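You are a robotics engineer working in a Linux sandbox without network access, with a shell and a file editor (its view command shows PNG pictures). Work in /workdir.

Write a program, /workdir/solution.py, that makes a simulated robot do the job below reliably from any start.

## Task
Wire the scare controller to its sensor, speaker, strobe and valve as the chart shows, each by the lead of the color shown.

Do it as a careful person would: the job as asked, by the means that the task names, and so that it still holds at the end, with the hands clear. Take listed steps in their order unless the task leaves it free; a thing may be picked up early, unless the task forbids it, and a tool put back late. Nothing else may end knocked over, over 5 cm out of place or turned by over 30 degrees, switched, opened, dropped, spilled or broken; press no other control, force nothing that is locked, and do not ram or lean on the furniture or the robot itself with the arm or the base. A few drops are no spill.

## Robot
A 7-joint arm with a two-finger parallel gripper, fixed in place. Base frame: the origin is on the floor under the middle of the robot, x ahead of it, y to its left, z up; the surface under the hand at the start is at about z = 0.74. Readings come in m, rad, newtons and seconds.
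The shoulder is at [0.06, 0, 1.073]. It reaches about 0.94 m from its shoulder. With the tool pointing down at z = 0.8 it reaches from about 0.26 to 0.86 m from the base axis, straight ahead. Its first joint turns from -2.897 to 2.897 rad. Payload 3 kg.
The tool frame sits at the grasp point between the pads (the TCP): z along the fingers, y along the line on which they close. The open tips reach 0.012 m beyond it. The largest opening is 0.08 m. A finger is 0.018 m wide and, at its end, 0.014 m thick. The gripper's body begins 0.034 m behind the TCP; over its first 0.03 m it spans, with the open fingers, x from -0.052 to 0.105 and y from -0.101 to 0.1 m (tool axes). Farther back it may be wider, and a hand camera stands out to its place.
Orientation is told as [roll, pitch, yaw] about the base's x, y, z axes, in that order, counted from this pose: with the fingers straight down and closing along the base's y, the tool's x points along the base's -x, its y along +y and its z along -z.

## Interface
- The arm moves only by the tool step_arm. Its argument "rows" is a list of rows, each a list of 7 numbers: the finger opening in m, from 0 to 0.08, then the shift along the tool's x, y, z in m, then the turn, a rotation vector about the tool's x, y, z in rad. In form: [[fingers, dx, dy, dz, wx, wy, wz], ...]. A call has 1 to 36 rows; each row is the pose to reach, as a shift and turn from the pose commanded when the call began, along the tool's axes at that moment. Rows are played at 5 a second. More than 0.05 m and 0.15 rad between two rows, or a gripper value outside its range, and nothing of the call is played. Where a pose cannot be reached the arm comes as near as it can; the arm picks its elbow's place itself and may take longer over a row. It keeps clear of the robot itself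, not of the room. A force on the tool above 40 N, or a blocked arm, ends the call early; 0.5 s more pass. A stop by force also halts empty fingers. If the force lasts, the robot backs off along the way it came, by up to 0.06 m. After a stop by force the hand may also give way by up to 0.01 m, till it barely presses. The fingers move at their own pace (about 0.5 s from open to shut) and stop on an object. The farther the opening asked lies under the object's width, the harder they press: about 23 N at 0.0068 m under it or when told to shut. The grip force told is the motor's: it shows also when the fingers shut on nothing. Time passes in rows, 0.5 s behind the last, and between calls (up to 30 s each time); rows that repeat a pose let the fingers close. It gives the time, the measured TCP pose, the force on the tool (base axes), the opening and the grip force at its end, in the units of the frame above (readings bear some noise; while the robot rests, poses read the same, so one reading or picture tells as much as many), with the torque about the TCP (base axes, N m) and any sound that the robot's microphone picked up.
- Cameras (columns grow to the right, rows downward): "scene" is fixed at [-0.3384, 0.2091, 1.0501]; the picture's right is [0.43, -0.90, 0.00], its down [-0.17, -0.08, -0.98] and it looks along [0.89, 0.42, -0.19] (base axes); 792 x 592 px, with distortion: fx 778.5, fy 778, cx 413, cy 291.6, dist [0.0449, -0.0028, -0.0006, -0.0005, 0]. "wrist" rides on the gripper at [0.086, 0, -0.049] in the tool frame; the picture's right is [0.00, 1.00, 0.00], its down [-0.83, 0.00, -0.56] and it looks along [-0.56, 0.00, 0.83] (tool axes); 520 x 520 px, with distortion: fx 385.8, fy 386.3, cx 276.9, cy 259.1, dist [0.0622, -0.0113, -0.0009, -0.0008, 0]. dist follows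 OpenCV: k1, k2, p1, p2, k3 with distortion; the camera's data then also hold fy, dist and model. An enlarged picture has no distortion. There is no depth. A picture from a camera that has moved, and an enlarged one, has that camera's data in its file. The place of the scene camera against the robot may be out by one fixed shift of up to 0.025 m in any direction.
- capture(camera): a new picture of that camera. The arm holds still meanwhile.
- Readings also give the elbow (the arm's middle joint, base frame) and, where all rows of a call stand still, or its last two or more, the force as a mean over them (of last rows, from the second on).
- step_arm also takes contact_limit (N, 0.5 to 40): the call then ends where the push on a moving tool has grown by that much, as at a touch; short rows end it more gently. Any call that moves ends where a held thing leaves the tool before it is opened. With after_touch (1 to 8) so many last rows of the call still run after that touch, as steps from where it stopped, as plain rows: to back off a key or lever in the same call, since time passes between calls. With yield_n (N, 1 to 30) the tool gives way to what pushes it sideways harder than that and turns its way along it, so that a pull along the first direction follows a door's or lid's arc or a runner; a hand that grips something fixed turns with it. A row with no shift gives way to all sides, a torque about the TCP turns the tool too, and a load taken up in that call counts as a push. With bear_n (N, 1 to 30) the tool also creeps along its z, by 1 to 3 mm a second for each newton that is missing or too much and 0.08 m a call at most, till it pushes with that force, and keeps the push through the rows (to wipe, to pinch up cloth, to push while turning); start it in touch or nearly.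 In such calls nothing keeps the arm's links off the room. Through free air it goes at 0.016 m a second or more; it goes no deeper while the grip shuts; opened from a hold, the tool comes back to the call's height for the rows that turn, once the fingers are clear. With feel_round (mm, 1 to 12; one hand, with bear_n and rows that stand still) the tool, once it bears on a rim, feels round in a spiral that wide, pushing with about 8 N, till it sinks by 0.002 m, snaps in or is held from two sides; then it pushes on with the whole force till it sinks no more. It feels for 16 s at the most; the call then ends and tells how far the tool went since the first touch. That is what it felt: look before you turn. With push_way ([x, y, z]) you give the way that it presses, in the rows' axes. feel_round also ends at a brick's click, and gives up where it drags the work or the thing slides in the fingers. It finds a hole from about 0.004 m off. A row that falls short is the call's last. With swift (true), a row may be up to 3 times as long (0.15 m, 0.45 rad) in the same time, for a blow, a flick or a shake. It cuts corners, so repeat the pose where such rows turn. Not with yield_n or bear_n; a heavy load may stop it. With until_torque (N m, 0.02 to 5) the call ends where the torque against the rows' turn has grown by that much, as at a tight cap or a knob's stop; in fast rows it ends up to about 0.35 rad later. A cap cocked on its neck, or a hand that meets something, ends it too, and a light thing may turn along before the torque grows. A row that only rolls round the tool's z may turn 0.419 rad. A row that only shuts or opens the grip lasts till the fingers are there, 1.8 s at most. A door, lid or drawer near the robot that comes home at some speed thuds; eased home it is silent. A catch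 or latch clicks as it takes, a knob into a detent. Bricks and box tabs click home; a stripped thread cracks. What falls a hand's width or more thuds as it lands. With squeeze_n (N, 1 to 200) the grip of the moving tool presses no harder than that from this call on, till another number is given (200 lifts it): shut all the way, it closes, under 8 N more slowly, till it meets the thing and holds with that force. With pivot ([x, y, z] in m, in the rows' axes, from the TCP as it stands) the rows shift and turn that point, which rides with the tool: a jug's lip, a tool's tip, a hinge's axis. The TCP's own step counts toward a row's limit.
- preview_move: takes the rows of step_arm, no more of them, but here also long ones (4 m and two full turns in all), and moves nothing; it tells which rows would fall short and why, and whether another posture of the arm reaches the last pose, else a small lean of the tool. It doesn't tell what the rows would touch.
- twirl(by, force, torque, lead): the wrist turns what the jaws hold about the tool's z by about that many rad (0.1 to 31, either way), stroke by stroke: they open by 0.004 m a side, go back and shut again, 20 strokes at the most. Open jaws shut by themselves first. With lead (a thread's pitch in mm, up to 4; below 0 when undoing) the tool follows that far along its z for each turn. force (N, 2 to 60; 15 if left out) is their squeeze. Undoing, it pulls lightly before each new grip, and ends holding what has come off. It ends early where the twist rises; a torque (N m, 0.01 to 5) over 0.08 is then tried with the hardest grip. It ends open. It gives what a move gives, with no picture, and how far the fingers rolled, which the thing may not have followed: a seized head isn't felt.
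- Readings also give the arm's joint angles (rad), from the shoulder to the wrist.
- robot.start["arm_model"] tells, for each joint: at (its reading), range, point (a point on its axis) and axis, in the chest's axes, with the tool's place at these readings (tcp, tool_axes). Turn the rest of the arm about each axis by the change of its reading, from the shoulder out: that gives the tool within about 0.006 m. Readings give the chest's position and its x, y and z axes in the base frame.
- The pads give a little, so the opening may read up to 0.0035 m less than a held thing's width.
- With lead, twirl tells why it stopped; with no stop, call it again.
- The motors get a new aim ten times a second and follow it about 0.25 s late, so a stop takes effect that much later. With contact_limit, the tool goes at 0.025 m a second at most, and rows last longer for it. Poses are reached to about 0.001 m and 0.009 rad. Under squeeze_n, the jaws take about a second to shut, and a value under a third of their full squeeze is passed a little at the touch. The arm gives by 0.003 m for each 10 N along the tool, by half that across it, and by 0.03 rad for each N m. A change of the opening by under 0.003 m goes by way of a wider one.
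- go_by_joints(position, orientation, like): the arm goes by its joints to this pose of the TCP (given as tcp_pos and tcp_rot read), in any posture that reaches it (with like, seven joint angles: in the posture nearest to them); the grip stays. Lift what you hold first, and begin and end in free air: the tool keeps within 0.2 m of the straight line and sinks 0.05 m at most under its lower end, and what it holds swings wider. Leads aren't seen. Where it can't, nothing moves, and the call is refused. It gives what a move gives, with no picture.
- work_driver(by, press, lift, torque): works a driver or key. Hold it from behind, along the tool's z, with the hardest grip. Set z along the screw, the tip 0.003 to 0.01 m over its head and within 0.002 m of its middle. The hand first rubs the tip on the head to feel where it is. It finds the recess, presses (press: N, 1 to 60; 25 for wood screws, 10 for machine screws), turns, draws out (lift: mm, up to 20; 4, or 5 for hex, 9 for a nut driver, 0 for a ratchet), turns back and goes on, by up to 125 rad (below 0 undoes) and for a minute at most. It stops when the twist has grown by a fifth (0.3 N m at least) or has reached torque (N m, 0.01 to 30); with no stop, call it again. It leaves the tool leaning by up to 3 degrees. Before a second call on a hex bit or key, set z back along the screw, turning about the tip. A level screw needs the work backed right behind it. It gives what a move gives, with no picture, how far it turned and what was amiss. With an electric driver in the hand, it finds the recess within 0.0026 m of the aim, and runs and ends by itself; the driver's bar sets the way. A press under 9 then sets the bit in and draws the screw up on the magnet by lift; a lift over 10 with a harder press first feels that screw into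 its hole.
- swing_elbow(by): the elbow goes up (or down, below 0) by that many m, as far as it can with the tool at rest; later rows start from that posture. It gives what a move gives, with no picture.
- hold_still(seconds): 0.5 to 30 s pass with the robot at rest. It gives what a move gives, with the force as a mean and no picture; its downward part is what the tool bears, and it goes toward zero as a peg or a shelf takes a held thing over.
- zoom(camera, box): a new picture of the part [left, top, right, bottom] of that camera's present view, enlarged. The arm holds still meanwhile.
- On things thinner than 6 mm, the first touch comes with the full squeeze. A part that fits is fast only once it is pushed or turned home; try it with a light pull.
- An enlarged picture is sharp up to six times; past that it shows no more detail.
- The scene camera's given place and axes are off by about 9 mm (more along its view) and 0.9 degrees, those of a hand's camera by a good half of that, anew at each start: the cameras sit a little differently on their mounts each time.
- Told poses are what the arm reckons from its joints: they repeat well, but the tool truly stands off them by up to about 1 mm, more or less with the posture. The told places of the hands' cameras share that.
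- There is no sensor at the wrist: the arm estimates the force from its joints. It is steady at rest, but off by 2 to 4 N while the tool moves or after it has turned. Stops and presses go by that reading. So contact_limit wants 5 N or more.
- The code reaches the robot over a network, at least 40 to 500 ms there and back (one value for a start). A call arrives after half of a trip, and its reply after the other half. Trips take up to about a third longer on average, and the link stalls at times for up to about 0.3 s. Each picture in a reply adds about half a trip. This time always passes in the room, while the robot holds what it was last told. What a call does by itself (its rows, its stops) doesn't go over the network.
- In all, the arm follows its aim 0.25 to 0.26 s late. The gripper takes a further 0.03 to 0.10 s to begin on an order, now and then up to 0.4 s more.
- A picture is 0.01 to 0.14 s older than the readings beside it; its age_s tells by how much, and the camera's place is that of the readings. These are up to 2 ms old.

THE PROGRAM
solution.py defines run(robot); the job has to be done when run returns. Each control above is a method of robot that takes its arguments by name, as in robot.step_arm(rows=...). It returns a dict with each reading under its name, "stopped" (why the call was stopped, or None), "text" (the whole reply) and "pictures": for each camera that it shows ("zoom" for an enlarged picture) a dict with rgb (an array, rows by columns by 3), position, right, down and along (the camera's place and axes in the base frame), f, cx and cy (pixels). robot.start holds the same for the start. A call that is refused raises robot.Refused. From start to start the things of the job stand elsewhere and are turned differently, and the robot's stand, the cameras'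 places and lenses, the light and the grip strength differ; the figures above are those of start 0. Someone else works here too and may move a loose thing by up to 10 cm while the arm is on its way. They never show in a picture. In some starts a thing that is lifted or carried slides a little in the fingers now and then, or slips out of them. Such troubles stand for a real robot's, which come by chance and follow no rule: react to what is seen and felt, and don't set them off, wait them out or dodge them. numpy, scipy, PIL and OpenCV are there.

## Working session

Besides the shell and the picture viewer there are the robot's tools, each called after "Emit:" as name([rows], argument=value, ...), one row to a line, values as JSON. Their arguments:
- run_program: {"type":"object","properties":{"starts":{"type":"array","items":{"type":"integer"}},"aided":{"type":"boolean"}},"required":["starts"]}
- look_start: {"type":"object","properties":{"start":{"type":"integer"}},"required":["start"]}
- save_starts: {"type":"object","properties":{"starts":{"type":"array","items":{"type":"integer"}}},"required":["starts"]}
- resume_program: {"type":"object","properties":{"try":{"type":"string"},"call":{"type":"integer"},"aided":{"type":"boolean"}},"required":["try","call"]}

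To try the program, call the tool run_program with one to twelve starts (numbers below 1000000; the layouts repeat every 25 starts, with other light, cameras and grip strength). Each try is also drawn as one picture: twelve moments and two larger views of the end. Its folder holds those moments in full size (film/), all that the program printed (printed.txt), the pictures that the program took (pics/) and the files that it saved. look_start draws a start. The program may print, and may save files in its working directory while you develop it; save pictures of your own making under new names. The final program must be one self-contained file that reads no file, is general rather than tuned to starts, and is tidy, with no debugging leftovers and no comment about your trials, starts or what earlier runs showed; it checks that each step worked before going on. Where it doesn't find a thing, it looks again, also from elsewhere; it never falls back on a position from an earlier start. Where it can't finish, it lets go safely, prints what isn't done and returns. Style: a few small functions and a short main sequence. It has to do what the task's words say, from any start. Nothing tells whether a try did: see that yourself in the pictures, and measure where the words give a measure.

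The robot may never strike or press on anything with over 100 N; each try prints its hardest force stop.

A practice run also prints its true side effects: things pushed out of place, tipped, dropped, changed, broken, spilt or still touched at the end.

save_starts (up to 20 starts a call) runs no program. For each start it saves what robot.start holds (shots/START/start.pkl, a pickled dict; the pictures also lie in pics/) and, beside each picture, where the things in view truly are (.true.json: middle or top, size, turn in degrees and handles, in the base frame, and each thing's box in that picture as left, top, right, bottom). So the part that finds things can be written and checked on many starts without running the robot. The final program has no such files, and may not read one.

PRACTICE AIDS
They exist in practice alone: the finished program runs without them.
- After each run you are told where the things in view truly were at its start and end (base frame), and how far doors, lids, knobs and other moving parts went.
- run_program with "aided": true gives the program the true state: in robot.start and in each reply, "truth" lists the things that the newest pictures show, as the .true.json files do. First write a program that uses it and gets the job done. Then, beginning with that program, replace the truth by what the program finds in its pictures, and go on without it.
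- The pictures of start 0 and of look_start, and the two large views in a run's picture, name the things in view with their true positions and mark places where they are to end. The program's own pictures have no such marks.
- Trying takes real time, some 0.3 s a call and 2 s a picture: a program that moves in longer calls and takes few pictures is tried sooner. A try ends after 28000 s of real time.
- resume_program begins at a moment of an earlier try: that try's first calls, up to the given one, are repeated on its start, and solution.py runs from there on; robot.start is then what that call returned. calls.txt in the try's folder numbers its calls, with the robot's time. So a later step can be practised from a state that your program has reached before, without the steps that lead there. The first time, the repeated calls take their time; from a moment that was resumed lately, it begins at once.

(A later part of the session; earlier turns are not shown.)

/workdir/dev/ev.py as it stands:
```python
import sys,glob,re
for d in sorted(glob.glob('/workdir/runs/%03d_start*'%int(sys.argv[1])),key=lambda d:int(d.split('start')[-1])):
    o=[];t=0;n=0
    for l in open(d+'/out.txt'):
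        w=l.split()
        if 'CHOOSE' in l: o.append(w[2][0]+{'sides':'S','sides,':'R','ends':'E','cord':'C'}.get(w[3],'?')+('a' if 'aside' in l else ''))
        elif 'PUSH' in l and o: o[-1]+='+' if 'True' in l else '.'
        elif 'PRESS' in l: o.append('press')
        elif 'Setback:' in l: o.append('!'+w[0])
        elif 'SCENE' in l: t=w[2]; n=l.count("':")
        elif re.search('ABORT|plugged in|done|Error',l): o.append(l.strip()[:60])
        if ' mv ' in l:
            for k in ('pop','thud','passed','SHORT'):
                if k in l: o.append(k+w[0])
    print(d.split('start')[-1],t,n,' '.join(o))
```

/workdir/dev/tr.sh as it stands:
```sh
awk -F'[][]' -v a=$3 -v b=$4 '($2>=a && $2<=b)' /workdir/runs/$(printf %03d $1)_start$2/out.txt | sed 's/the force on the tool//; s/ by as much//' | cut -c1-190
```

Emit:
run_program(starts=[130,132,1125,1045,1009,1115,1126,1034,1094,1031,1062,1091])

```text
start 130: the program ran to its end; ended at 727 s after 352 calls; force stops 0; side effects: none; picture: runs/038_start130/film.png
truly, at the start (base frame, m): yellow lead middle [0.264, 0.474, 0.743]; yellow plug middle [0.081, 0.48, 0.746], turned -25.0 degrees; yellow plug middle [0.447, 0.468, 0.746], turned 5.0 degrees; green lead middle [0.3, 0.623, 0.743]; green plug middle [0.117, 0.624, 0.746], turned 8.0 degrees; green plug middle [0.483, 0.623, 0.746], turned 18.0 degrees; red lead middle [0.196, 0.522, 0.743]; red plug middle [0.02, 0.56, 0.746], turned 55.0 degrees; red plug middle [0.374, 0.487, 0.746], turned -106.0 degrees; blue lead middle [0.31, 0.53, 0.743]; blue plug middle [0.13, 0.543, 0.746], turned 12.0 degrees; blue plug middle [0.49, 0.517, 0.746], turned 1.0 degrees; knurled bezel middle [-0.27, 0.495, 0.753], turned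 90.0 degrees; scrap tray middle [-0.155, 0.57, 0.752], turned 0.0 degrees
truly, at the end (base frame, m): yellow lead middle [0.06, 0.541, 0.759]; yellow plug middle [-0.03, 0.629, 0.776], turned -6.0 degrees; yellow plug middle [0.155, 0.629, 0.776], turned -43.0 degrees; green lead middle [0.283, 0.539, 0.757]; green plug middle [0.195, 0.629, 0.776], turned 78.0 degrees; green plug middle [0.365, 0.629, 0.776], turned -170.0 degrees; red lead middle [0.147, 0.538, 0.76]; red plug middle [0.065, 0.627, 0.776], turned 5.0 degrees; red plug middle [0.235, 0.627, 0.776], turned -127.0 degrees; blue lead middle [0.371, 0.541, 0.761]; blue plug middle [0.275, 0.627, 0.776], turned 65.0 degrees; blue plug middle [0.46, 0.627, 0.776], turned -64.0 degrees; wiring chart middle [0.297, 0.884, 0.873], turned -5.0 degrees

start 132: the program ran to its end; ended at 657 s after 355 calls; force stops 0; side effects: none; picture: runs/038_start132/film.png
truly, at the start (base frame, m): yellow lead middle [0.323, 0.546, 0.743]; yellow plug middle [0.14, 0.552, 0.746], turned -35.0 degrees; yellow plug middle [0.506, 0.541, 0.746], turned -15.0 degrees; green lead middle [0.316, 0.602, 0.744]; green plug middle [0.134, 0.593, 0.746], turned 7.0 degrees; green plug middle [0.494, 0.575, 0.746], turned 29.0 degrees; red lead middle [0.205, 0.489, 0.743]; red plug middle [0.025, 0.487, 0.746], turned -2.0 degrees; red plug middle [0.386, 0.492, 0.746], turned -19.0 degrees; blue lead middle [0.237, 0.607, 0.743]; blue plug middle [0.066, 0.635, 0.746], turned -21.0 degrees; blue plug middle [0.407, 0.554, 0.746], turned 37.0 degrees; knurled bezel middle [-0.22, 0.545, 0.753], turned 90.0 degrees; scrap tray middle [-0.105, 0.62, 0.752], turned 0.0 degrees
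truly, at the end (base frame, m): yellow lead middle [0.11, 0.591, 0.758]; yellow plug middle [0.02, 0.679, 0.776], turned 69.0 degrees; yellow plug middle [0.205, 0.679, 0.776], turned -83.0 degrees; green lead middle [0.334, 0.59, 0.757]; green plug middle [0.245, 0.679, 0.776], turned 54.0 degrees; green plug middle [0.415, 0.679, 0.776], turned -74.0 degrees; red lead middle [0.198, 0.588, 0.759]; red plug middle [0.115, 0.677, 0.776], turned 93.0 degrees; red plug middle [0.285, 0.677, 0.776], turned -108.0 degrees; blue lead middle [0.42, 0.591, 0.757]; blue plug middle [0.325, 0.677, 0.776], turned 54.0 degrees; blue plug middle [0.51, 0.677, 0.775], turned -78.0 degrees; wiring chart middle [0.36, 0.917, 0.873], turned 0.0 degrees

start 1125: the program ran to its end; ended at 524 s after 290 calls; force stops 0; side effects: none; picture: runs/038_start1125/film.png
truly, at the start (base frame, m): yellow lead middle [0.399, 0.471, 0.743]; yellow plug middle [0.216, 0.473, 0.746], turned -24.0 degrees; yellow plug middle [0.582, 0.469, 0.746], turned 6.0 degrees; green lead middle [0.406, 0.6, 0.743]; green plug middle [0.224, 0.625, 0.746], turned 1.0 degrees; green plug middle [0.587, 0.575, 0.746], turned 10.0 degrees; red lead middle [0.483, 0.442, 0.743]; red plug middle [0.302, 0.448, 0.746], turned -5.0 degrees; red plug middle [0.663, 0.436, 0.746], turned -21.0 degrees; blue lead middle [0.426, 0.541, 0.743]; blue plug middle [0.246, 0.545, 0.746], turned 16.0 degrees; blue plug middle [0.607, 0.537, 0.746], turned 2.0 degrees; scrap tray middle [0.045, 0.57, 0.752], turned 0.0 degrees
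truly, at the end (base frame, m): yellow lead middle [0.259, 0.541, 0.759]; yellow plug middle [0.17, 0.629, 0.776], turned 165.0 degrees; yellow plug middle [0.355, 0.629, 0.776], turned 17.0 degrees; green lead middle [0.482, 0.54, 0.757]; green plug middle [0.395, 0.629, 0.776], turned 107.0 degrees; green plug middle [0.565, 0.629, 0.776], turned -85.0 degrees; red lead middle [0.346, 0.538, 0.76]; red plug middle [0.265, 0.627, 0.776], turned 166.0 degrees; red plug middle [0.435, 0.627, 0.776], turned -102.0 degrees; blue lead middle [0.571, 0.541, 0.76]; blue plug middle [0.475, 0.627, 0.775], turned 102.0 degrees; blue plug middle [0.66, 0.627, 0.776], turned -177.0 degrees; wiring chart middle [0.369, 0.885, 0.873], turned -13.0 degrees

start 1045: the program ran to its end; ended at 573 s after 312 calls; force stops 0; side effects: none; picture: runs/038_start1045/film.png
truly, at the start (base frame, m): yellow lead middle [0.196, 0.483, 0.743]; yellow plug middle [0.014, 0.486, 0.746], turned -32.0 degrees; yellow plug middle [0.379, 0.496, 0.746], turned 22.0 degrees; green lead middle [0.339, 0.546, 0.743]; green plug middle [0.156, 0.546, 0.746], turned 9.0 degrees; green plug middle [0.522, 0.546, 0.746], turned 18.0 degrees; red lead middle [0.274, 0.452, 0.743]; red plug middle [0.093, 0.438, 0.746], turned 4.0 degrees; red plug middle [0.454, 0.465, 0.746], turned -15.0 degrees; blue lead middle [0.308, 0.602, 0.743]; blue plug middle [0.127, 0.594, 0.746], turned 20.0 degrees; blue plug middle [0.489, 0.61, 0.746], turned 6.0 degrees; scrap tray middle [-0.105, 0.57, 0.752], turned 0.0 degrees
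truly, at the end (base frame, m): yellow lead middle [0.11, 0.541, 0.758]; yellow plug middle [0.02, 0.629, 0.776], turned 132.0 degrees; yellow plug middle [0.205, 0.629, 0.776], turned -7.0 degrees; green lead middle [0.333, 0.539, 0.758]; green plug middle [0.245, 0.629, 0.775], turned 105.0 degrees; green plug middle [0.415, 0.629, 0.776], turned -72.0 degrees; red lead middle [0.195, 0.539, 0.758]; red plug middle [0.115, 0.627, 0.776], turned -84.0 degrees; red plug middle [0.285, 0.627, 0.775], turned -87.0 degrees; blue lead middle [0.42, 0.541, 0.757]; blue plug middle [0.325, 0.627, 0.775], turned 99.0 degrees; blue plug middle [0.51, 0.627, 0.776], turned -58.0 degrees; wiring chart middle [0.252, 0.935, 0.873], turned -9.0 degrees

start 1009: the program ran to its end; ended at 596 s after 324 calls; force stops 0; side effects: none; picture: runs/038_start1009/film.png
truly, at the start (base frame, m): yellow lead middle [0.262, 0.535, 0.743]; yellow plug middle [0.083, 0.517, 0.746], turned 5.0 degrees; yellow plug middle [0.44, 0.554, 0.746], turned 17.0 degrees; green lead middle [0.181, 0.635, 0.743]; green plug middle [-0.002, 0.629, 0.746], turned 11.0 degrees; green plug middle [0.364, 0.641, 0.746], turned 20.0 degrees; red lead middle [0.149, 0.528, 0.744]; red plug middle [-0.031, 0.525, 0.746], turned 89.0 degrees; red plug middle [0.33, 0.533, 0.751], turned -87.0 degrees; blue lead middle [0.277, 0.553, 0.744]; blue plug middle [0.101, 0.593, 0.746], turned -113.0 degrees; blue plug middle [0.452, 0.514, 0.746], turned -13.0 degrees; scrap tray middle [-0.155, 0.62, 0.752], turned 0.0 degrees
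truly, at the end (base frame, m): yellow lead middle [0.076, 0.596, 0.757]; yellow plug middle [-0.03, 0.679, 0.776], turned 118.0 degrees; yellow plug middle [0.155, 0.679, 0.776], turned -47.0 degrees; green lead middle [0.283, 0.589, 0.759]; green plug middle [0.195, 0.679, 0.776], turned 136.0 degrees; green plug middle [0.365, 0.679, 0.776], turned -73.0 degrees; red lead middle [0.128, 0.597, 0.759]; red plug middle [0.065, 0.677, 0.776], turned 118.0 degrees; red plug middle [0.235, 0.677, 0.776], turned -72.0 degrees; blue lead middle [0.371, 0.591, 0.758]; blue plug middle [0.275, 0.677, 0.776], turned -177.0 degrees; blue plug middle [0.46, 0.677, 0.776], turned -60.0 degrees; wiring chart middle [0.273, 0.93, 0.873], turned 1.0 degrees

start 1115: the program ran to its end; ended at 535 s after 284 calls; force stops 0; side effects: none; picture: runs/038_start1115/film.png
truly, at the start (base frame, m): yellow lead middle [0.151, 0.439, 0.743]; yellow plug middle [-0.03, 0.464, 0.746], turned -28.0 degrees; yellow plug middle [0.332, 0.412, 0.746], turned -16.0 degrees; green lead middle [0.338, 0.583, 0.743]; green plug middle [0.158, 0.551, 0.747], turned 10.0 degrees; green plug middle [0.518, 0.616, 0.746], turned 35.0 degrees; red lead middle [0.276, 0.453, 0.744]; red plug middle [0.098, 0.422, 0.746], turned -4.0 degrees; red plug middle [0.454, 0.48, 0.746], turned 34.0 degrees; blue lead middle [0.224, 0.552, 0.743]; blue plug middle [0.045, 0.577, 0.746], turned 7.0 degrees; blue plug middle [0.403, 0.527, 0.746], turned 1.0 degrees; scrap tray middle [-0.155, 0.57, 0.752], turned 0.0 degrees
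truly, at the end (base frame, m): yellow lead middle [0.059, 0.541, 0.762]; yellow plug middle [-0.03, 0.629, 0.776], turned 125.0 degrees; yellow plug middle [0.155, 0.629, 0.776], turned 39.0 degrees; green lead middle [0.282, 0.539, 0.758]; green plug middle [0.195, 0.629, 0.776], turned 124.0 degrees; green plug middle [0.365, 0.629, 0.776], turned -89.0 degrees; red lead middle [0.146, 0.539, 0.759]; red plug middle [0.065, 0.627, 0.776], turned 74.0 degrees; red plug middle [0.235, 0.627, 0.776], turned -85.0 degrees; blue lead middle [0.37, 0.541, 0.758]; blue plug middle [0.275, 0.627, 0.776], turned 87.0 degrees; blue plug middle [0.46, 0.627, 0.776], turned -75.0 degrees; wiring chart middle [0.286, 0.936, 0.873], turned -1.0 degrees

start 1126: the program ran to its end; ended at 579 s after 325 calls; force stops 0; side effects: none; picture: runs/038_start1126/film.png
truly, at the start (base frame, m): yellow lead middle [0.185, 0.417, 0.743]; yellow plug middle [0.367, 0.432, 0.746], turned 12.0 degrees; green lead middle [0.447, 0.573, 0.743]; green plug middle [0.264, 0.574, 0.746], turned 8.0 degrees; green plug middle [0.63, 0.572, 0.746], turned 18.0 degrees; red lead middle [0.416, 0.419, 0.743]; red plug middle [0.239, 0.383, 0.746], turned 8.0 degrees; red plug middle [0.594, 0.455, 0.746], turned -8.0 degrees; blue lead middle [0.282, 0.497, 0.743]; blue plug middle [0.103, 0.524, 0.746], turned 8.0 degrees; blue plug middle [0.461, 0.469, 0.746], turned -5.0 degrees
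truly, at the end (base frame, m): yellow lead middle [0.159, 0.492, 0.758]; yellow plug middle [0.07, 0.579, 0.776], turned 159.0 degrees; yellow plug middle [0.255, 0.579, 0.776], turned 112.0 degrees; green lead middle [0.382, 0.49, 0.756]; green plug middle [0.295, 0.579, 0.776], turned 118.0 degrees; green plug middle [0.465, 0.579, 0.776], turned -85.0 degrees; red lead middle [0.264, 0.494, 0.759]; red plug middle [0.165, 0.577, 0.775], turned 74.0 degrees; red plug middle [0.335, 0.577, 0.776], turned 179.0 degrees; blue lead middle [0.437, 0.51, 0.766]; blue plug middle [0.375, 0.577, 0.776], turned 97.0 degrees; blue plug middle [0.56, 0.577, 0.776], turned -14.0 degrees; wiring chart middle [0.334, 0.863, 0.873], turned -1.0 degrees

start 1034: the program ran to its end; ended at 755 s after 349 calls; force stops 0; side effects: none; picture: runs/038_start1034/film.png
truly, at the start (base frame, m): yellow lead middle [0.262, 0.535, 0.743]; yellow plug middle [0.083, 0.517, 0.746], turned 5.0 degrees; yellow plug middle [0.44, 0.554, 0.746], turned 17.0 degrees; green lead middle [0.181, 0.635, 0.743]; green plug middle [-0.002, 0.629, 0.746], turned 11.0 degrees; green plug middle [0.364, 0.641, 0.746], turned 20.0 degrees; red lead middle [0.149, 0.528, 0.744]; red plug middle [-0.031, 0.525, 0.746], turned 89.0 degrees; red plug middle [0.33, 0.533, 0.751], turned -87.0 degrees; blue lead middle [0.277, 0.553, 0.744]; blue plug middle [0.101, 0.593, 0.746], turned -113.0 degrees; blue plug middle [0.452, 0.514, 0.746], turned -13.0 degrees; scrap tray middle [-0.155, 0.62, 0.752], turned 0.0 degrees
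truly, at the end (base frame, m): yellow lead middle [0.06, 0.591, 0.759]; yellow plug middle [-0.03, 0.679, 0.776], turned -167.0 degrees; yellow plug middle [0.155, 0.679, 0.776], turned -108.0 degrees; green lead middle [0.283, 0.589, 0.758]; green plug middle [0.195, 0.679, 0.776], turned 85.0 degrees; green plug middle [0.365, 0.679, 0.776], turned -79.0 degrees; red lead middle [0.146, 0.588, 0.76]; red plug middle [0.065, 0.677, 0.776], turned 91.0 degrees; red plug middle [0.235, 0.677, 0.776], turned -82.0 degrees; blue lead middle [0.371, 0.591, 0.758]; blue plug middle [0.275, 0.677, 0.776], turned 119.0 degrees; blue plug middle [0.46, 0.677, 0.776], turned -99.0 degrees; wiring chart middle [0.273, 0.93, 0.873], turned 1.0 degrees

start 1094: the program ran to its end; ended at 463 s after 266 calls; force stops 0; side effects: none; picture: runs/038_start1094/film.png
truly, at the start (base frame, m): yellow lead middle [0.267, 0.49, 0.744]; yellow plug middle [0.086, 0.472, 0.746], turned -77.0 degrees; yellow plug middle [0.447, 0.509, 0.746], turned 78.0 degrees; green lead middle [0.347, 0.595, 0.743]; green plug middle [0.17, 0.619, 0.746], turned -1.0 degrees; green plug middle [0.518, 0.535, 0.746], turned -8.0 degrees; red lead middle [0.334, 0.484, 0.743]; red plug middle [0.154, 0.491, 0.746], turned -10.0 degrees; red plug middle [0.514, 0.483, 0.746], turned -11.0 degrees; blue lead middle [0.281, 0.575, 0.744]; blue plug middle [0.101, 0.56, 0.746], turned 141.0 degrees; blue plug middle [0.461, 0.596, 0.747], turned 7.0 degrees; knurled bezel middle [-0.17, 0.545, 0.753], turned 90.0 degrees; scrap tray middle [-0.055, 0.62, 0.752], turned 0.0 degrees
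truly, at the end (base frame, m): yellow lead middle [0.159, 0.591, 0.758]; yellow plug middle [0.07, 0.679, 0.776], turned 59.0 degrees; yellow plug middle [0.255, 0.679, 0.776], turned -150.0 degrees; green lead middle [0.383, 0.589, 0.757]; green plug middle [0.295, 0.679, 0.776], turned 68.0 degrees; green plug middle [0.465, 0.679, 0.776], turned -80.0 degrees; red lead middle [0.246, 0.588, 0.76]; red plug middle [0.165, 0.677, 0.776], turned 95.0 degrees; red plug middle [0.335, 0.677, 0.776], turned -107.0 degrees; blue lead middle [0.47, 0.591, 0.76]; blue plug middle [0.375, 0.677, 0.776], turned 75.0 degrees; blue plug middle [0.56, 0.677, 0.776], turned -169.0 degrees; wiring chart middle [0.372, 0.951, 0.873], turned 9.0 degrees

start 1031: the program ran to its end; ended at 644 s after 339 calls; force stops 0; side effects: none; picture: runs/038_start1031/film.png
truly, at the start (base frame, m): yellow lead middle [0.226, 0.599, 0.743]; yellow plug middle [0.043, 0.6, 0.746], turned -9.0 degrees; yellow plug middle [0.408, 0.617, 0.746], turned 40.0 degrees; green lead middle [0.409, 0.558, 0.743]; green plug middle [0.228, 0.529, 0.749], turned 97.0 degrees; green plug middle [0.591, 0.565, 0.746], turned -72.0 degrees; red lead middle [0.409, 0.438, 0.743]; red plug middle [0.23, 0.412, 0.746], turned 5.0 degrees; red plug middle [0.588, 0.463, 0.746], turned -11.0 degrees; blue lead middle [0.279, 0.529, 0.743]; blue plug middle [0.099, 0.544, 0.746], turned 13.0 degrees; blue plug middle [0.459, 0.515, 0.746], turned -8.0 degrees; knurled bezel middle [-0.17, 0.495, 0.753], turned 90.0 degrees; scrap tray middle [-0.055, 0.57, 0.752], turned 0.0 degrees
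truly, at the end (base frame, m): yellow lead middle [0.16, 0.542, 0.758]; yellow plug middle [0.07, 0.629, 0.776], turned 141.0 degrees; yellow plug middle [0.255, 0.629, 0.776], turned -23.0 degrees; green lead middle [0.383, 0.539, 0.758]; green plug middle [0.295, 0.629, 0.776], turned 19.0 degrees; green plug middle [0.465, 0.629, 0.776], turned -77.0 degrees; red lead middle [0.247, 0.538, 0.759]; red plug middle [0.165, 0.627, 0.775], turned 83.0 degrees; red plug middle [0.335, 0.627, 0.776], turned -51.0 degrees; blue lead middle [0.47, 0.542, 0.758]; blue plug middle [0.375, 0.627, 0.776], turned -107.0 degrees; blue plug middle [0.56, 0.627, 0.776], turned -74.0 degrees; wiring chart middle [0.371, 0.93, 0.873], turned 7.0 degrees

start 1062: the program ran to its end; ended at 653 s after 331 calls; force stops 0; side effects: none; picture: runs/038_start1062/film.png
truly, at the start (base frame, m): yellow lead middle [0.141, 0.42, 0.743]; yellow plug middle [-0.042, 0.408, 0.746], turned -19.0 degrees; yellow plug middle [0.324, 0.432, 0.746], turned 11.0 degrees; green lead middle [0.31, 0.5, 0.743]; green plug middle [0.128, 0.516, 0.746], turned 5.0 degrees; green plug middle [0.492, 0.484, 0.746], turned 19.0 degrees; red lead middle [0.211, 0.386, 0.743]; red plug middle [0.03, 0.394, 0.746], turned -6.0 degrees; red plug middle [0.391, 0.377, 0.746], turned -22.0 degrees; blue lead middle [0.235, 0.473, 0.743]; blue plug middle [0.054, 0.467, 0.746], turned 22.0 degrees; blue plug middle [0.416, 0.479, 0.746], turned -2.0 degrees; scrap tray middle [-0.155, 0.52, 0.752], turned 0.0 degrees
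truly, at the end (base frame, m): yellow lead middle [0.06, 0.491, 0.758]; yellow plug middle [-0.03, 0.579, 0.776], turned 115.0 degrees; yellow plug middle [0.155, 0.579, 0.776], turned -58.0 degrees; green lead middle [0.283, 0.489, 0.757]; green plug middle [0.195, 0.579, 0.776], turned 96.0 degrees; green plug middle [0.365, 0.579, 0.776], turned -116.0 degrees; red lead middle [0.147, 0.488, 0.76]; red plug middle [0.065, 0.577, 0.776], turned 48.0 degrees; red plug middle [0.235, 0.577, 0.776], turned -104.0 degrees; blue lead middle [0.371, 0.49, 0.76]; blue plug middle [0.275, 0.577, 0.776], turned 90.0 degrees; blue plug middle [0.46, 0.577, 0.776], turned -87.0 degrees; wiring chart middle [0.176, 0.883, 0.873], turned 20.0 degrees

start 1091: the program ran to its end; ended at 726 s after 350 calls; force stops 0; side effects: none; picture: runs/038_start1091/film.png
truly, at the start (base frame, m): yellow lead middle [0.274, 0.395, 0.743]; yellow plug middle [0.091, 0.383, 0.746], turned -19.0 degrees; yellow plug middle [0.457, 0.407, 0.746], turned 12.0 degrees; green lead middle [0.233, 0.521, 0.743]; green plug middle [0.05, 0.511, 0.746], turned 13.0 degrees; green plug middle [0.415, 0.537, 0.746], turned 29.0 degrees; red lead middle [0.444, 0.489, 0.744]; red plug middle [0.271, 0.537, 0.747], turned -23.0 degrees; red plug middle [0.623, 0.464, 0.746], turned -58.0 degrees; blue lead middle [0.328, 0.504, 0.743]; blue plug middle [0.152, 0.461, 0.746], turned 35.0 degrees; blue plug middle [0.503, 0.548, 0.746], turned 15.0 degrees
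truly, at the end (base frame, m): yellow lead middle [0.162, 0.49, 0.763]; yellow plug middle [0.07, 0.579, 0.776], turned 62.0 degrees; yellow plug middle [0.255, 0.579, 0.776], turned 3.0 degrees; green lead middle [0.383, 0.489, 0.757]; green plug middle [0.295, 0.579, 0.775], turned 90.0 degrees; green plug middle [0.465, 0.579, 0.776], turned -102.0 degrees; red lead middle [0.247, 0.488, 0.759]; red plug middle [0.165, 0.577, 0.776], turned 92.0 degrees; red plug middle [0.335, 0.577, 0.776], turned -87.0 degrees; blue lead middle [0.471, 0.49, 0.764]; blue plug middle [0.375, 0.576, 0.776], turned -165.0 degrees; blue plug middle [0.56, 0.576, 0.777], turned 34.0 degrees; wiring chart middle [0.387, 0.848, 0.873], turned 20.0 degrees
```

```bash
cd /workdir; cd dev; python3 ev.py 38 | cut -c1-260; cd ..; grep -h -E "GAPS|PRESS" runs/038_*/out.txt | cut -c1-200; grep -E "CHOOSE blue|PUSH|pop" runs/038_start1091/out.txt | tail -14; ls runs/038_start1091/film | tail -3; python3 - <<'E'
import cv2,glob,numpy as np
ims=[]
for s in (1091,1126):
    f=cv2.imread(f'runs/038_start{s}/film.png'); ims.append(f[600:])
cv2.imwrite('pics/a.png',np.vstack(ims))
E
```

```text
130 t=708 8 SHORT[1] rSa rSa bSa bSa gE gE gS+ gE gS+ yS+ yS+ bS+ bS+ rS+ rS+ [352] All four leads are plugged in.
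132 t=643 8 SHORT[1] ySa ySa gSa gSa bE bS+ bS+ yS+ yS+ rS+ rS ![242] rS+ gS. ![286] gS+ gS+ [355] All four leads are plugged in.
1009 t=581 8 gEa gEa rSa bSa yS+ yS+ rS+ rC rR rS+ bS+ bS+ gS+ gS+ [324] All four leads are plugged in.
1031 t=626 8 gSa gSa ![51] gEa bSa bSa yE yE yS+ yS+ bS+ bS+ gS+ gS+ rS+ rS+ [339] All four leads are plugged in.
1034 t=732 8 gEa gEa rSa bSa bSa bSa bSa bS+ bS+ yS+ yS+ gS+ gS+ rS+ rS+ [349] All four leads are plugged in.
1045 t=558 8 ySa gEa gSa bE bE bS+ bS+ yS+ yS+ rS+ rS+ gS+ gS+ [312] All four leads are plugged in.
1062 t=637 8 ySa bSa bSa gE gS+ gS+ yS+ yS+ rS+ rS ![214] rS ![230] rR rS+ bS+ bS+ [331] All four leads are plugged in.
1091 t=706 8 rSa rEa bSa bSa gE gE gS+ gS+ bS+ bS ![205] bS+ yS+ yS+ rS ![285] rS+ rS+ [350] All four leads are plugged in.
1094 t=449 8 bSa bSa gE gS+ gS+ bS+ bS+ yS+ yS+ rS+ rS+ [266] All four leads are plugged in.
1115 t=519 8 gEa gSa bE bS+ bS+ gS+ gE gS+ rS+ rS+ yS+ yS+ [284] All four leads are plugged in.
1125 t=508 8 bEa bSa gE gE ![88] gS+ gE gS+ yS+ yS+ rS+ rS+ bS+ bS+ [290] All four leads are plugged in.
1126 t=565 8 ySa bSa bSa rSa gE gE gS+ gS+ yS+ yS+ bS+ bS+ rS+ rS+ [325] All four leads are plugged in.
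[324] GAPS {'SENSOR': 0.1, 'STROBE': 0.1, 'TRIG': -0.3, 'AUDIO': 0.0, 'OUT 1': 0.1, 'OUT 2': -0.2, 'SPEAKER': 0.1, 'VALVE': 0.1}
[339] GAPS {'SENSOR': 0.1, 'STROBE': 0.7, 'TRIG': 0.1, 'AUDIO': 0.6, 'OUT 1': 0.3, 'OUT 2': 0.3, 'SPEAKER': 0.8, 'VALVE': 0.3}
[349] GAPS {'SENSOR': -0.3, 'STROBE': 0.1, 'TRIG': -0.2, 'AUDIO': -0.3, 'OUT 1': -0.2, 'OUT 2': -0.2, 'SPEAKER': 0.3, 'VALVE': 0.2}
[312] GAPS {'SENSOR': -0.1, 'STROBE': -0.5, 'TRIG': 0.1, 'AUDIO': 0.3, 'OUT 1': 0.4, 'OUT 2': 0.6, 'SPEAKER': 0.5, 'VALVE': 0.5}
[331] GAPS {'SENSOR': 0.2, 'STROBE': -0.1, 'TRIG': -0.1, 'AUDIO': 0.2, 'OUT 1': 0.3, 'OUT 2': -0.2, 'SPEAKER': 0.3, 'VALVE': -0.1}
[350] GAPS {'SENSOR': 0.0, 'STROBE': 0.2, 'TRIG': -0.2, 'AUDIO': 0.4, 'OUT 1': 0.2, 'OUT 2': 0.8, 'SPEAKER': 0.5, 'VALVE': 0.2}
[266] GAPS {'SENSOR': -0.3, 'STROBE': -0.2, 'TRIG': 0.0, 'AUDIO': -0.1, 'OUT 1': 0.2, 'OUT 2': 0.1, 'SPEAKER': 0.6, 'VALVE': 0.3}
[284] GAPS {'SENSOR': 0.1, 'STROBE': 0.2, 'TRIG': -0.2, 'AUDIO': 0.2, 'OUT 1': 0.3, 'OUT 2': 0.3, 'SPEAKER': 0.2, 'VALVE': 0.2}
[290] GAPS {'SENSOR': -0.4, 'STROBE': -0.4, 'TRIG': -0.1, 'AUDIO': 0.3, 'OUT 1': 0.1, 'OUT 2': 0.7, 'SPEAKER': -0.1, 'VALVE': 0.4}
[325] GAPS {'SENSOR': -0.5, 'STROBE': 0.5, 'TRIG': 0.1, 'AUDIO': 0.3, 'OUT 1': -0.1, 'OUT 2': 0.2, 'SPEAKER': 0.1, 'VALVE': 0.4}
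[352] GAPS {'SENSOR': -0.1, 'STROBE': 0.0, 'TRIG': 0.0, 'AUDIO': 0.6, 'OUT 1': 0.1, 'OUT 2': -0.1, 'SPEAKER': 0.5, 'VALVE': 0.4}
[355] GAPS {'SENSOR': 0.1, 'STROBE': 0.4, 'TRIG': 0.3, 'AUDIO': 0.2, 'OUT 1': 0.1, 'OUT 2': 0.2, 'SPEAKER': 0.4, 'VALVE': 0.4}
[60] CHOOSE blue sides [-158. -127.   16.] yaw -170 cost -3.51 aside [2, 1, 1, 1]
[79] CHOOSE blue sides [ 60. -90.  16.] yaw 42 cost -3.51 aside [3, 1, 1, 1]
[151] PUSH True [ 0.6  0.2 -0.6]
[173] PUSH True [-0.1  0.5 -0.5]
[180] CHOOSE blue sides [ 172. -215.   16.] yaw 20 cost -1.16 VALVE [2, 1, 3, 1]
[196] PUSH True [ 0.8  8.4 -0.8]
[203] CHOOSE blue sides [ -31. -191.   16.] yaw -170 cost 0.13 OUT 2 [2, 1, 2, 1]
[212] CHOOSE blue sides [ -31. -190.   16.] yaw 180 cost 0.09 OUT 2 [2, 1, 2, 1]
[228] PUSH True [ 0.4  3.6 -1.1]
[248] PUSH True [-0.4  2.7 -0.9]
[269] PUSH True [-0.1  2.1 -0.9]
[307] PUSH True [-0.1  2.1 -0.5]
[327] PUSH True [ 0.5  0.7 -0.5]
09_522s.png
10_684s.png
11_726s.png
```

View /workdir/pics/a.png

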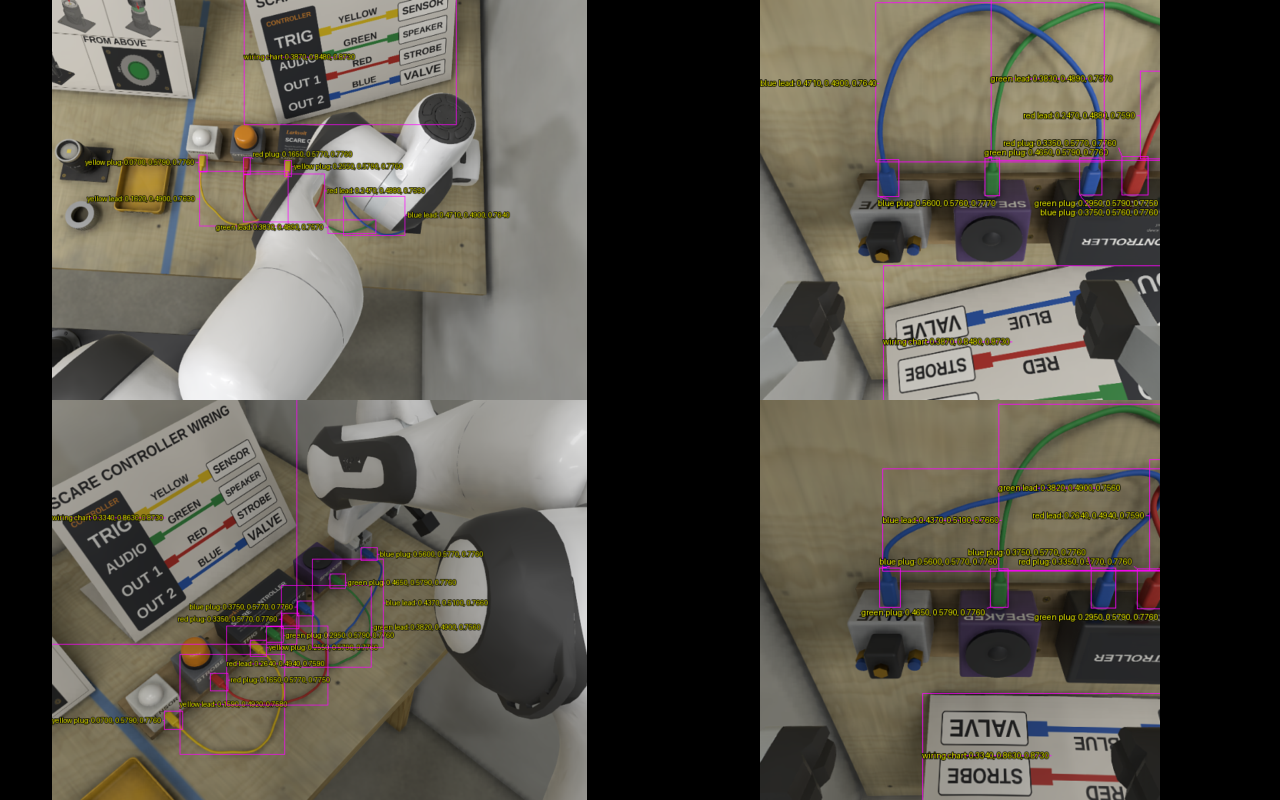

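```bash
cd /workdir; grep -H "Setback" runs/038_*/out.txt | cut -c6-200; cd dev; sh tr.sh 38 132 262 292 | cut -c1-150; sh tr.sh 38 1062 210 215 | cut -c1-200;  sh tr.sh 38 1091 202 206 | cut -c1-200
```

```text
038_start1031/out.txt:[51] Setback: the green plug isn't held by its sides
038_start1062/out.txt:[214] Setback: the red plug isn't held by its sides
038_start1062/out.txt:[230] Setback: the red plug isn't held by its sides
038_start1091/out.txt:[205] Setback: the blue plug isn't where it was expected
038_start1091/out.txt:[285] Setback: the red plug isn't held by its sides
038_start1125/out.txt:[88] Setback: the green plug isn't held by its ends
038_start132/out.txt:[242] Setback: the red plug isn't held by its sides
038_start132/out.txt:[286] Setback: the green plug doesn't go into SPEAKER
[262]    mv [ 20.  -18.4  48.1] yaw 90 row 16:  changed  F [-1.0, -0.6, 0.0] w 0.012 snap 
[262] PUSH True [-0.2  1.7 -0.7]
[263]    mv [ 20.2 -18.3  48.6] yaw 90  F [-0.7, 0.8, -0.2] w 0.0221  
[264]    mv [ 20.5 -18.3  60.3] yaw 90  F [-0.4, 0.5, -0.4] w 0.0221  
[265]    mv [ 20.1 -18.8 110. ] yaw 90  F [0.0, 0.2, -0.6] w 0.0221  
[266]    mv [  -8.7 -252.1  477.4] yaw 90  F [-1.0, -2.0, -1.6] w 0.0798  
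[267]    go_by_joints [1.047, -0.087, 0.141, 1.756, -0.086, 1.714, -0.386] [0.0769, 0.0521, 1.3949] None 505.3
[269] SCENE t=505 g(238,-202,-10) g(-105,-166,-150) {'OUT 1': 0, 'OUT 2': 0, 'SENSOR': 0, 'STROBE': 0, 'TRIG': 0, 'VALVE': 0}
[269] CHOOSE green sides [ 233. -201.   16.] yaw -10 cost -0.92 SPEAKER [2, 2, 2, 1]
[270]    mv [ 232.9 -201.2  110.3] yaw -10  F [-2.0, 3.0, -1.5] w 0.0242  
[271]   fit green [ 238.3 -202.1    5.2] hd -11 d [ 0.3 -0.  -1.3] [ 0.4 -0.5 -1.5]
[272]    mv [ 232.8 -205.5   40.9] yaw -11  F [-0.7, 2.1, -2.2] w 0.0242  
[273]    mv [ 233.5 -200.7   31.9] yaw -11  F [-1.3, 1.9, 1.6] w 0.0242  
[274]    mv [ 233.6 -201.5   16.3] yaw -11  F [-0.4, -0.8, -1.8] w 0.0242  
[275]    mv [ 233.6 -201.5   16.3] yaw -11  F [0.8, 0.0, -1.8] w 0.0122  
[276]    mv [ 233.6 -201.5   16.3] yaw -11  F [0.6, 0.0, -1.5] w 0.0122  
[277]    mv [ 218.7 -198.3   79.8] yaw -11  F [0.5, 0.3, -1.2] w 0.0122  
[278]    mv [150.6 -79.7  80.8] yaw 90  F [0.4, -4.8, -0.6] w 0.0122  
[279]    mv [149.3 -49.8  45.6] yaw 90  F [1.2, -3.9, 1.2] w 0.0122  
[280]   fit green [149.4 -44.9  35.8] hd 90 d [ 0.3 -0.1 -0. ] [0.1 2.3 0.2]
[281]    mv [150.5 -38.7  45.6] yaw 90  F [0.1, 0.4, -0.1] w 0.0122  
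[282]    mv [150.1 -37.1  45.5] yaw 89  F [0.1, 0.5, -0.1] w 0.0122  
[283]    mv [150.3 -38.3  45.5] yaw 90  F [-0.1, -0.6, -0.4] w 0.0122  
[284]    mv [150.1 -23.   44.3] yaw 90 row 15:  changed  F [0.2, -0.8, -0.7] w 0.0122  
[285]    mv [150.2 -19.7  44.3] yaw 90 row 8:  changed a F [2.1, 1.9, 0.5] w 0.0122  
[285] PUSH False [ 0.3 -1.4 -1.3]
[286]    mv [149.9 -42.1  45.1] yaw 90  F [0.8, 0.4, 1.6] w 0.0122  
[286] Setback: the green plug doesn't go into SPEAKER
[287]    mv [ 149.6 -139.8   45.5] yaw 90  F [0.4, 0.6, -1.6] w 0.0122  
[288]    mv [ 149.1 -139.1   20.3] yaw 90 row 22:  changed  F [-2.5, -0.8, 4.3] w 0.012  
[289]    mv [ 149.7 -139.3   21. ] yaw 90  F [-0.3, 0.1, 2.3] w 0.012  
[290]    mv [ 149.7 -139.4   19.7] yaw 90  F [-0.8, -1.6, 1.7] w 0.0221  
[291]    mv [ 149.6 -139.8   32.2] yaw 90  F [-0.2, -0.9, -0.2] w 0.0221  
[292]    mv [ 149.2 -140.1  109.8] yaw 90  F [1.1, -1.3, -0.3] w 0.0221  
[210]    mv [ 110.8 -206.    16.1] yaw -12  F [0.5, -0.9, 0.2] w 0.024  
[211]    mv [ 110.9 -206.    16.2] yaw -12  F [0.9, 0.0, -0.9] w 0.0182  
[212]    mv [ 110.9 -206.    16.2] yaw -12  F [0.8, 0.1, -0.7] w 0.0243  
[213]    mv [ 111.  -205.4   20. ] yaw -12  F [0.0, 0.6, -0.5] w 0.0243  
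[214]    mv [ 110.9 -205.4   20.1] yaw -12  F [0.0, 0.2, 0.4] w 0.0182  
[214] Setback: the red plug isn't held by its sides
[215]    mv [ 111.  -205.4   20.1] yaw -12  F [0.0, -0.1, 0.3] w 0.0283  
[203] SCENE t=410 y(-203,-197,-160) y(158,-183,0) r(-111,-212,-170) r(243,-198,-20) b(-36,-192,-170) {'AUDIO': 0, 'SPEAKER': 0, 'VALVE': 0}
[203] CHOOSE blue sides [ -31. -191.   16.] yaw -170 cost 0.13 OUT 2 [2, 1, 2, 1]
[204]    mv [ -33.3 -190.1  110.4] yaw -170  F [-2.6, 0.0, 0.8] w 0.0243  
[205] Setback: the blue plug isn't where it was expected
[206]    mv [ -33.4 -190.1  110.4] yaw -170  F [-1.9, 1.0, 0.4] w 0.0346  
```

```bash
cd /workdir; cp dev/sol.py solution.py; python3 -m py_compile solution.py; awk 'length>100' solution.py; python3 -m pyflakes solution.py 2>&1 | head -3; grep -n -E "open\(|pickle|truth" solution.py; tail -12 solution.py
```

```text
python3.13: No module named pyflakes
def run(robot):
    hand = Hand(robot)
    try:
        free_arm(hand)
        hand.origin = find_row(hand)
        calibrate(hand)
        missing = ", ".join(wire(hand, read_chart(hand)))
        print(f"Not plugged in: {missing}" if missing else "All four leads are plugged in.")
    except (Setback, robot.Refused) as trouble:
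        let_go(hand)
        print("The wiring isn't done:", trouble)
```

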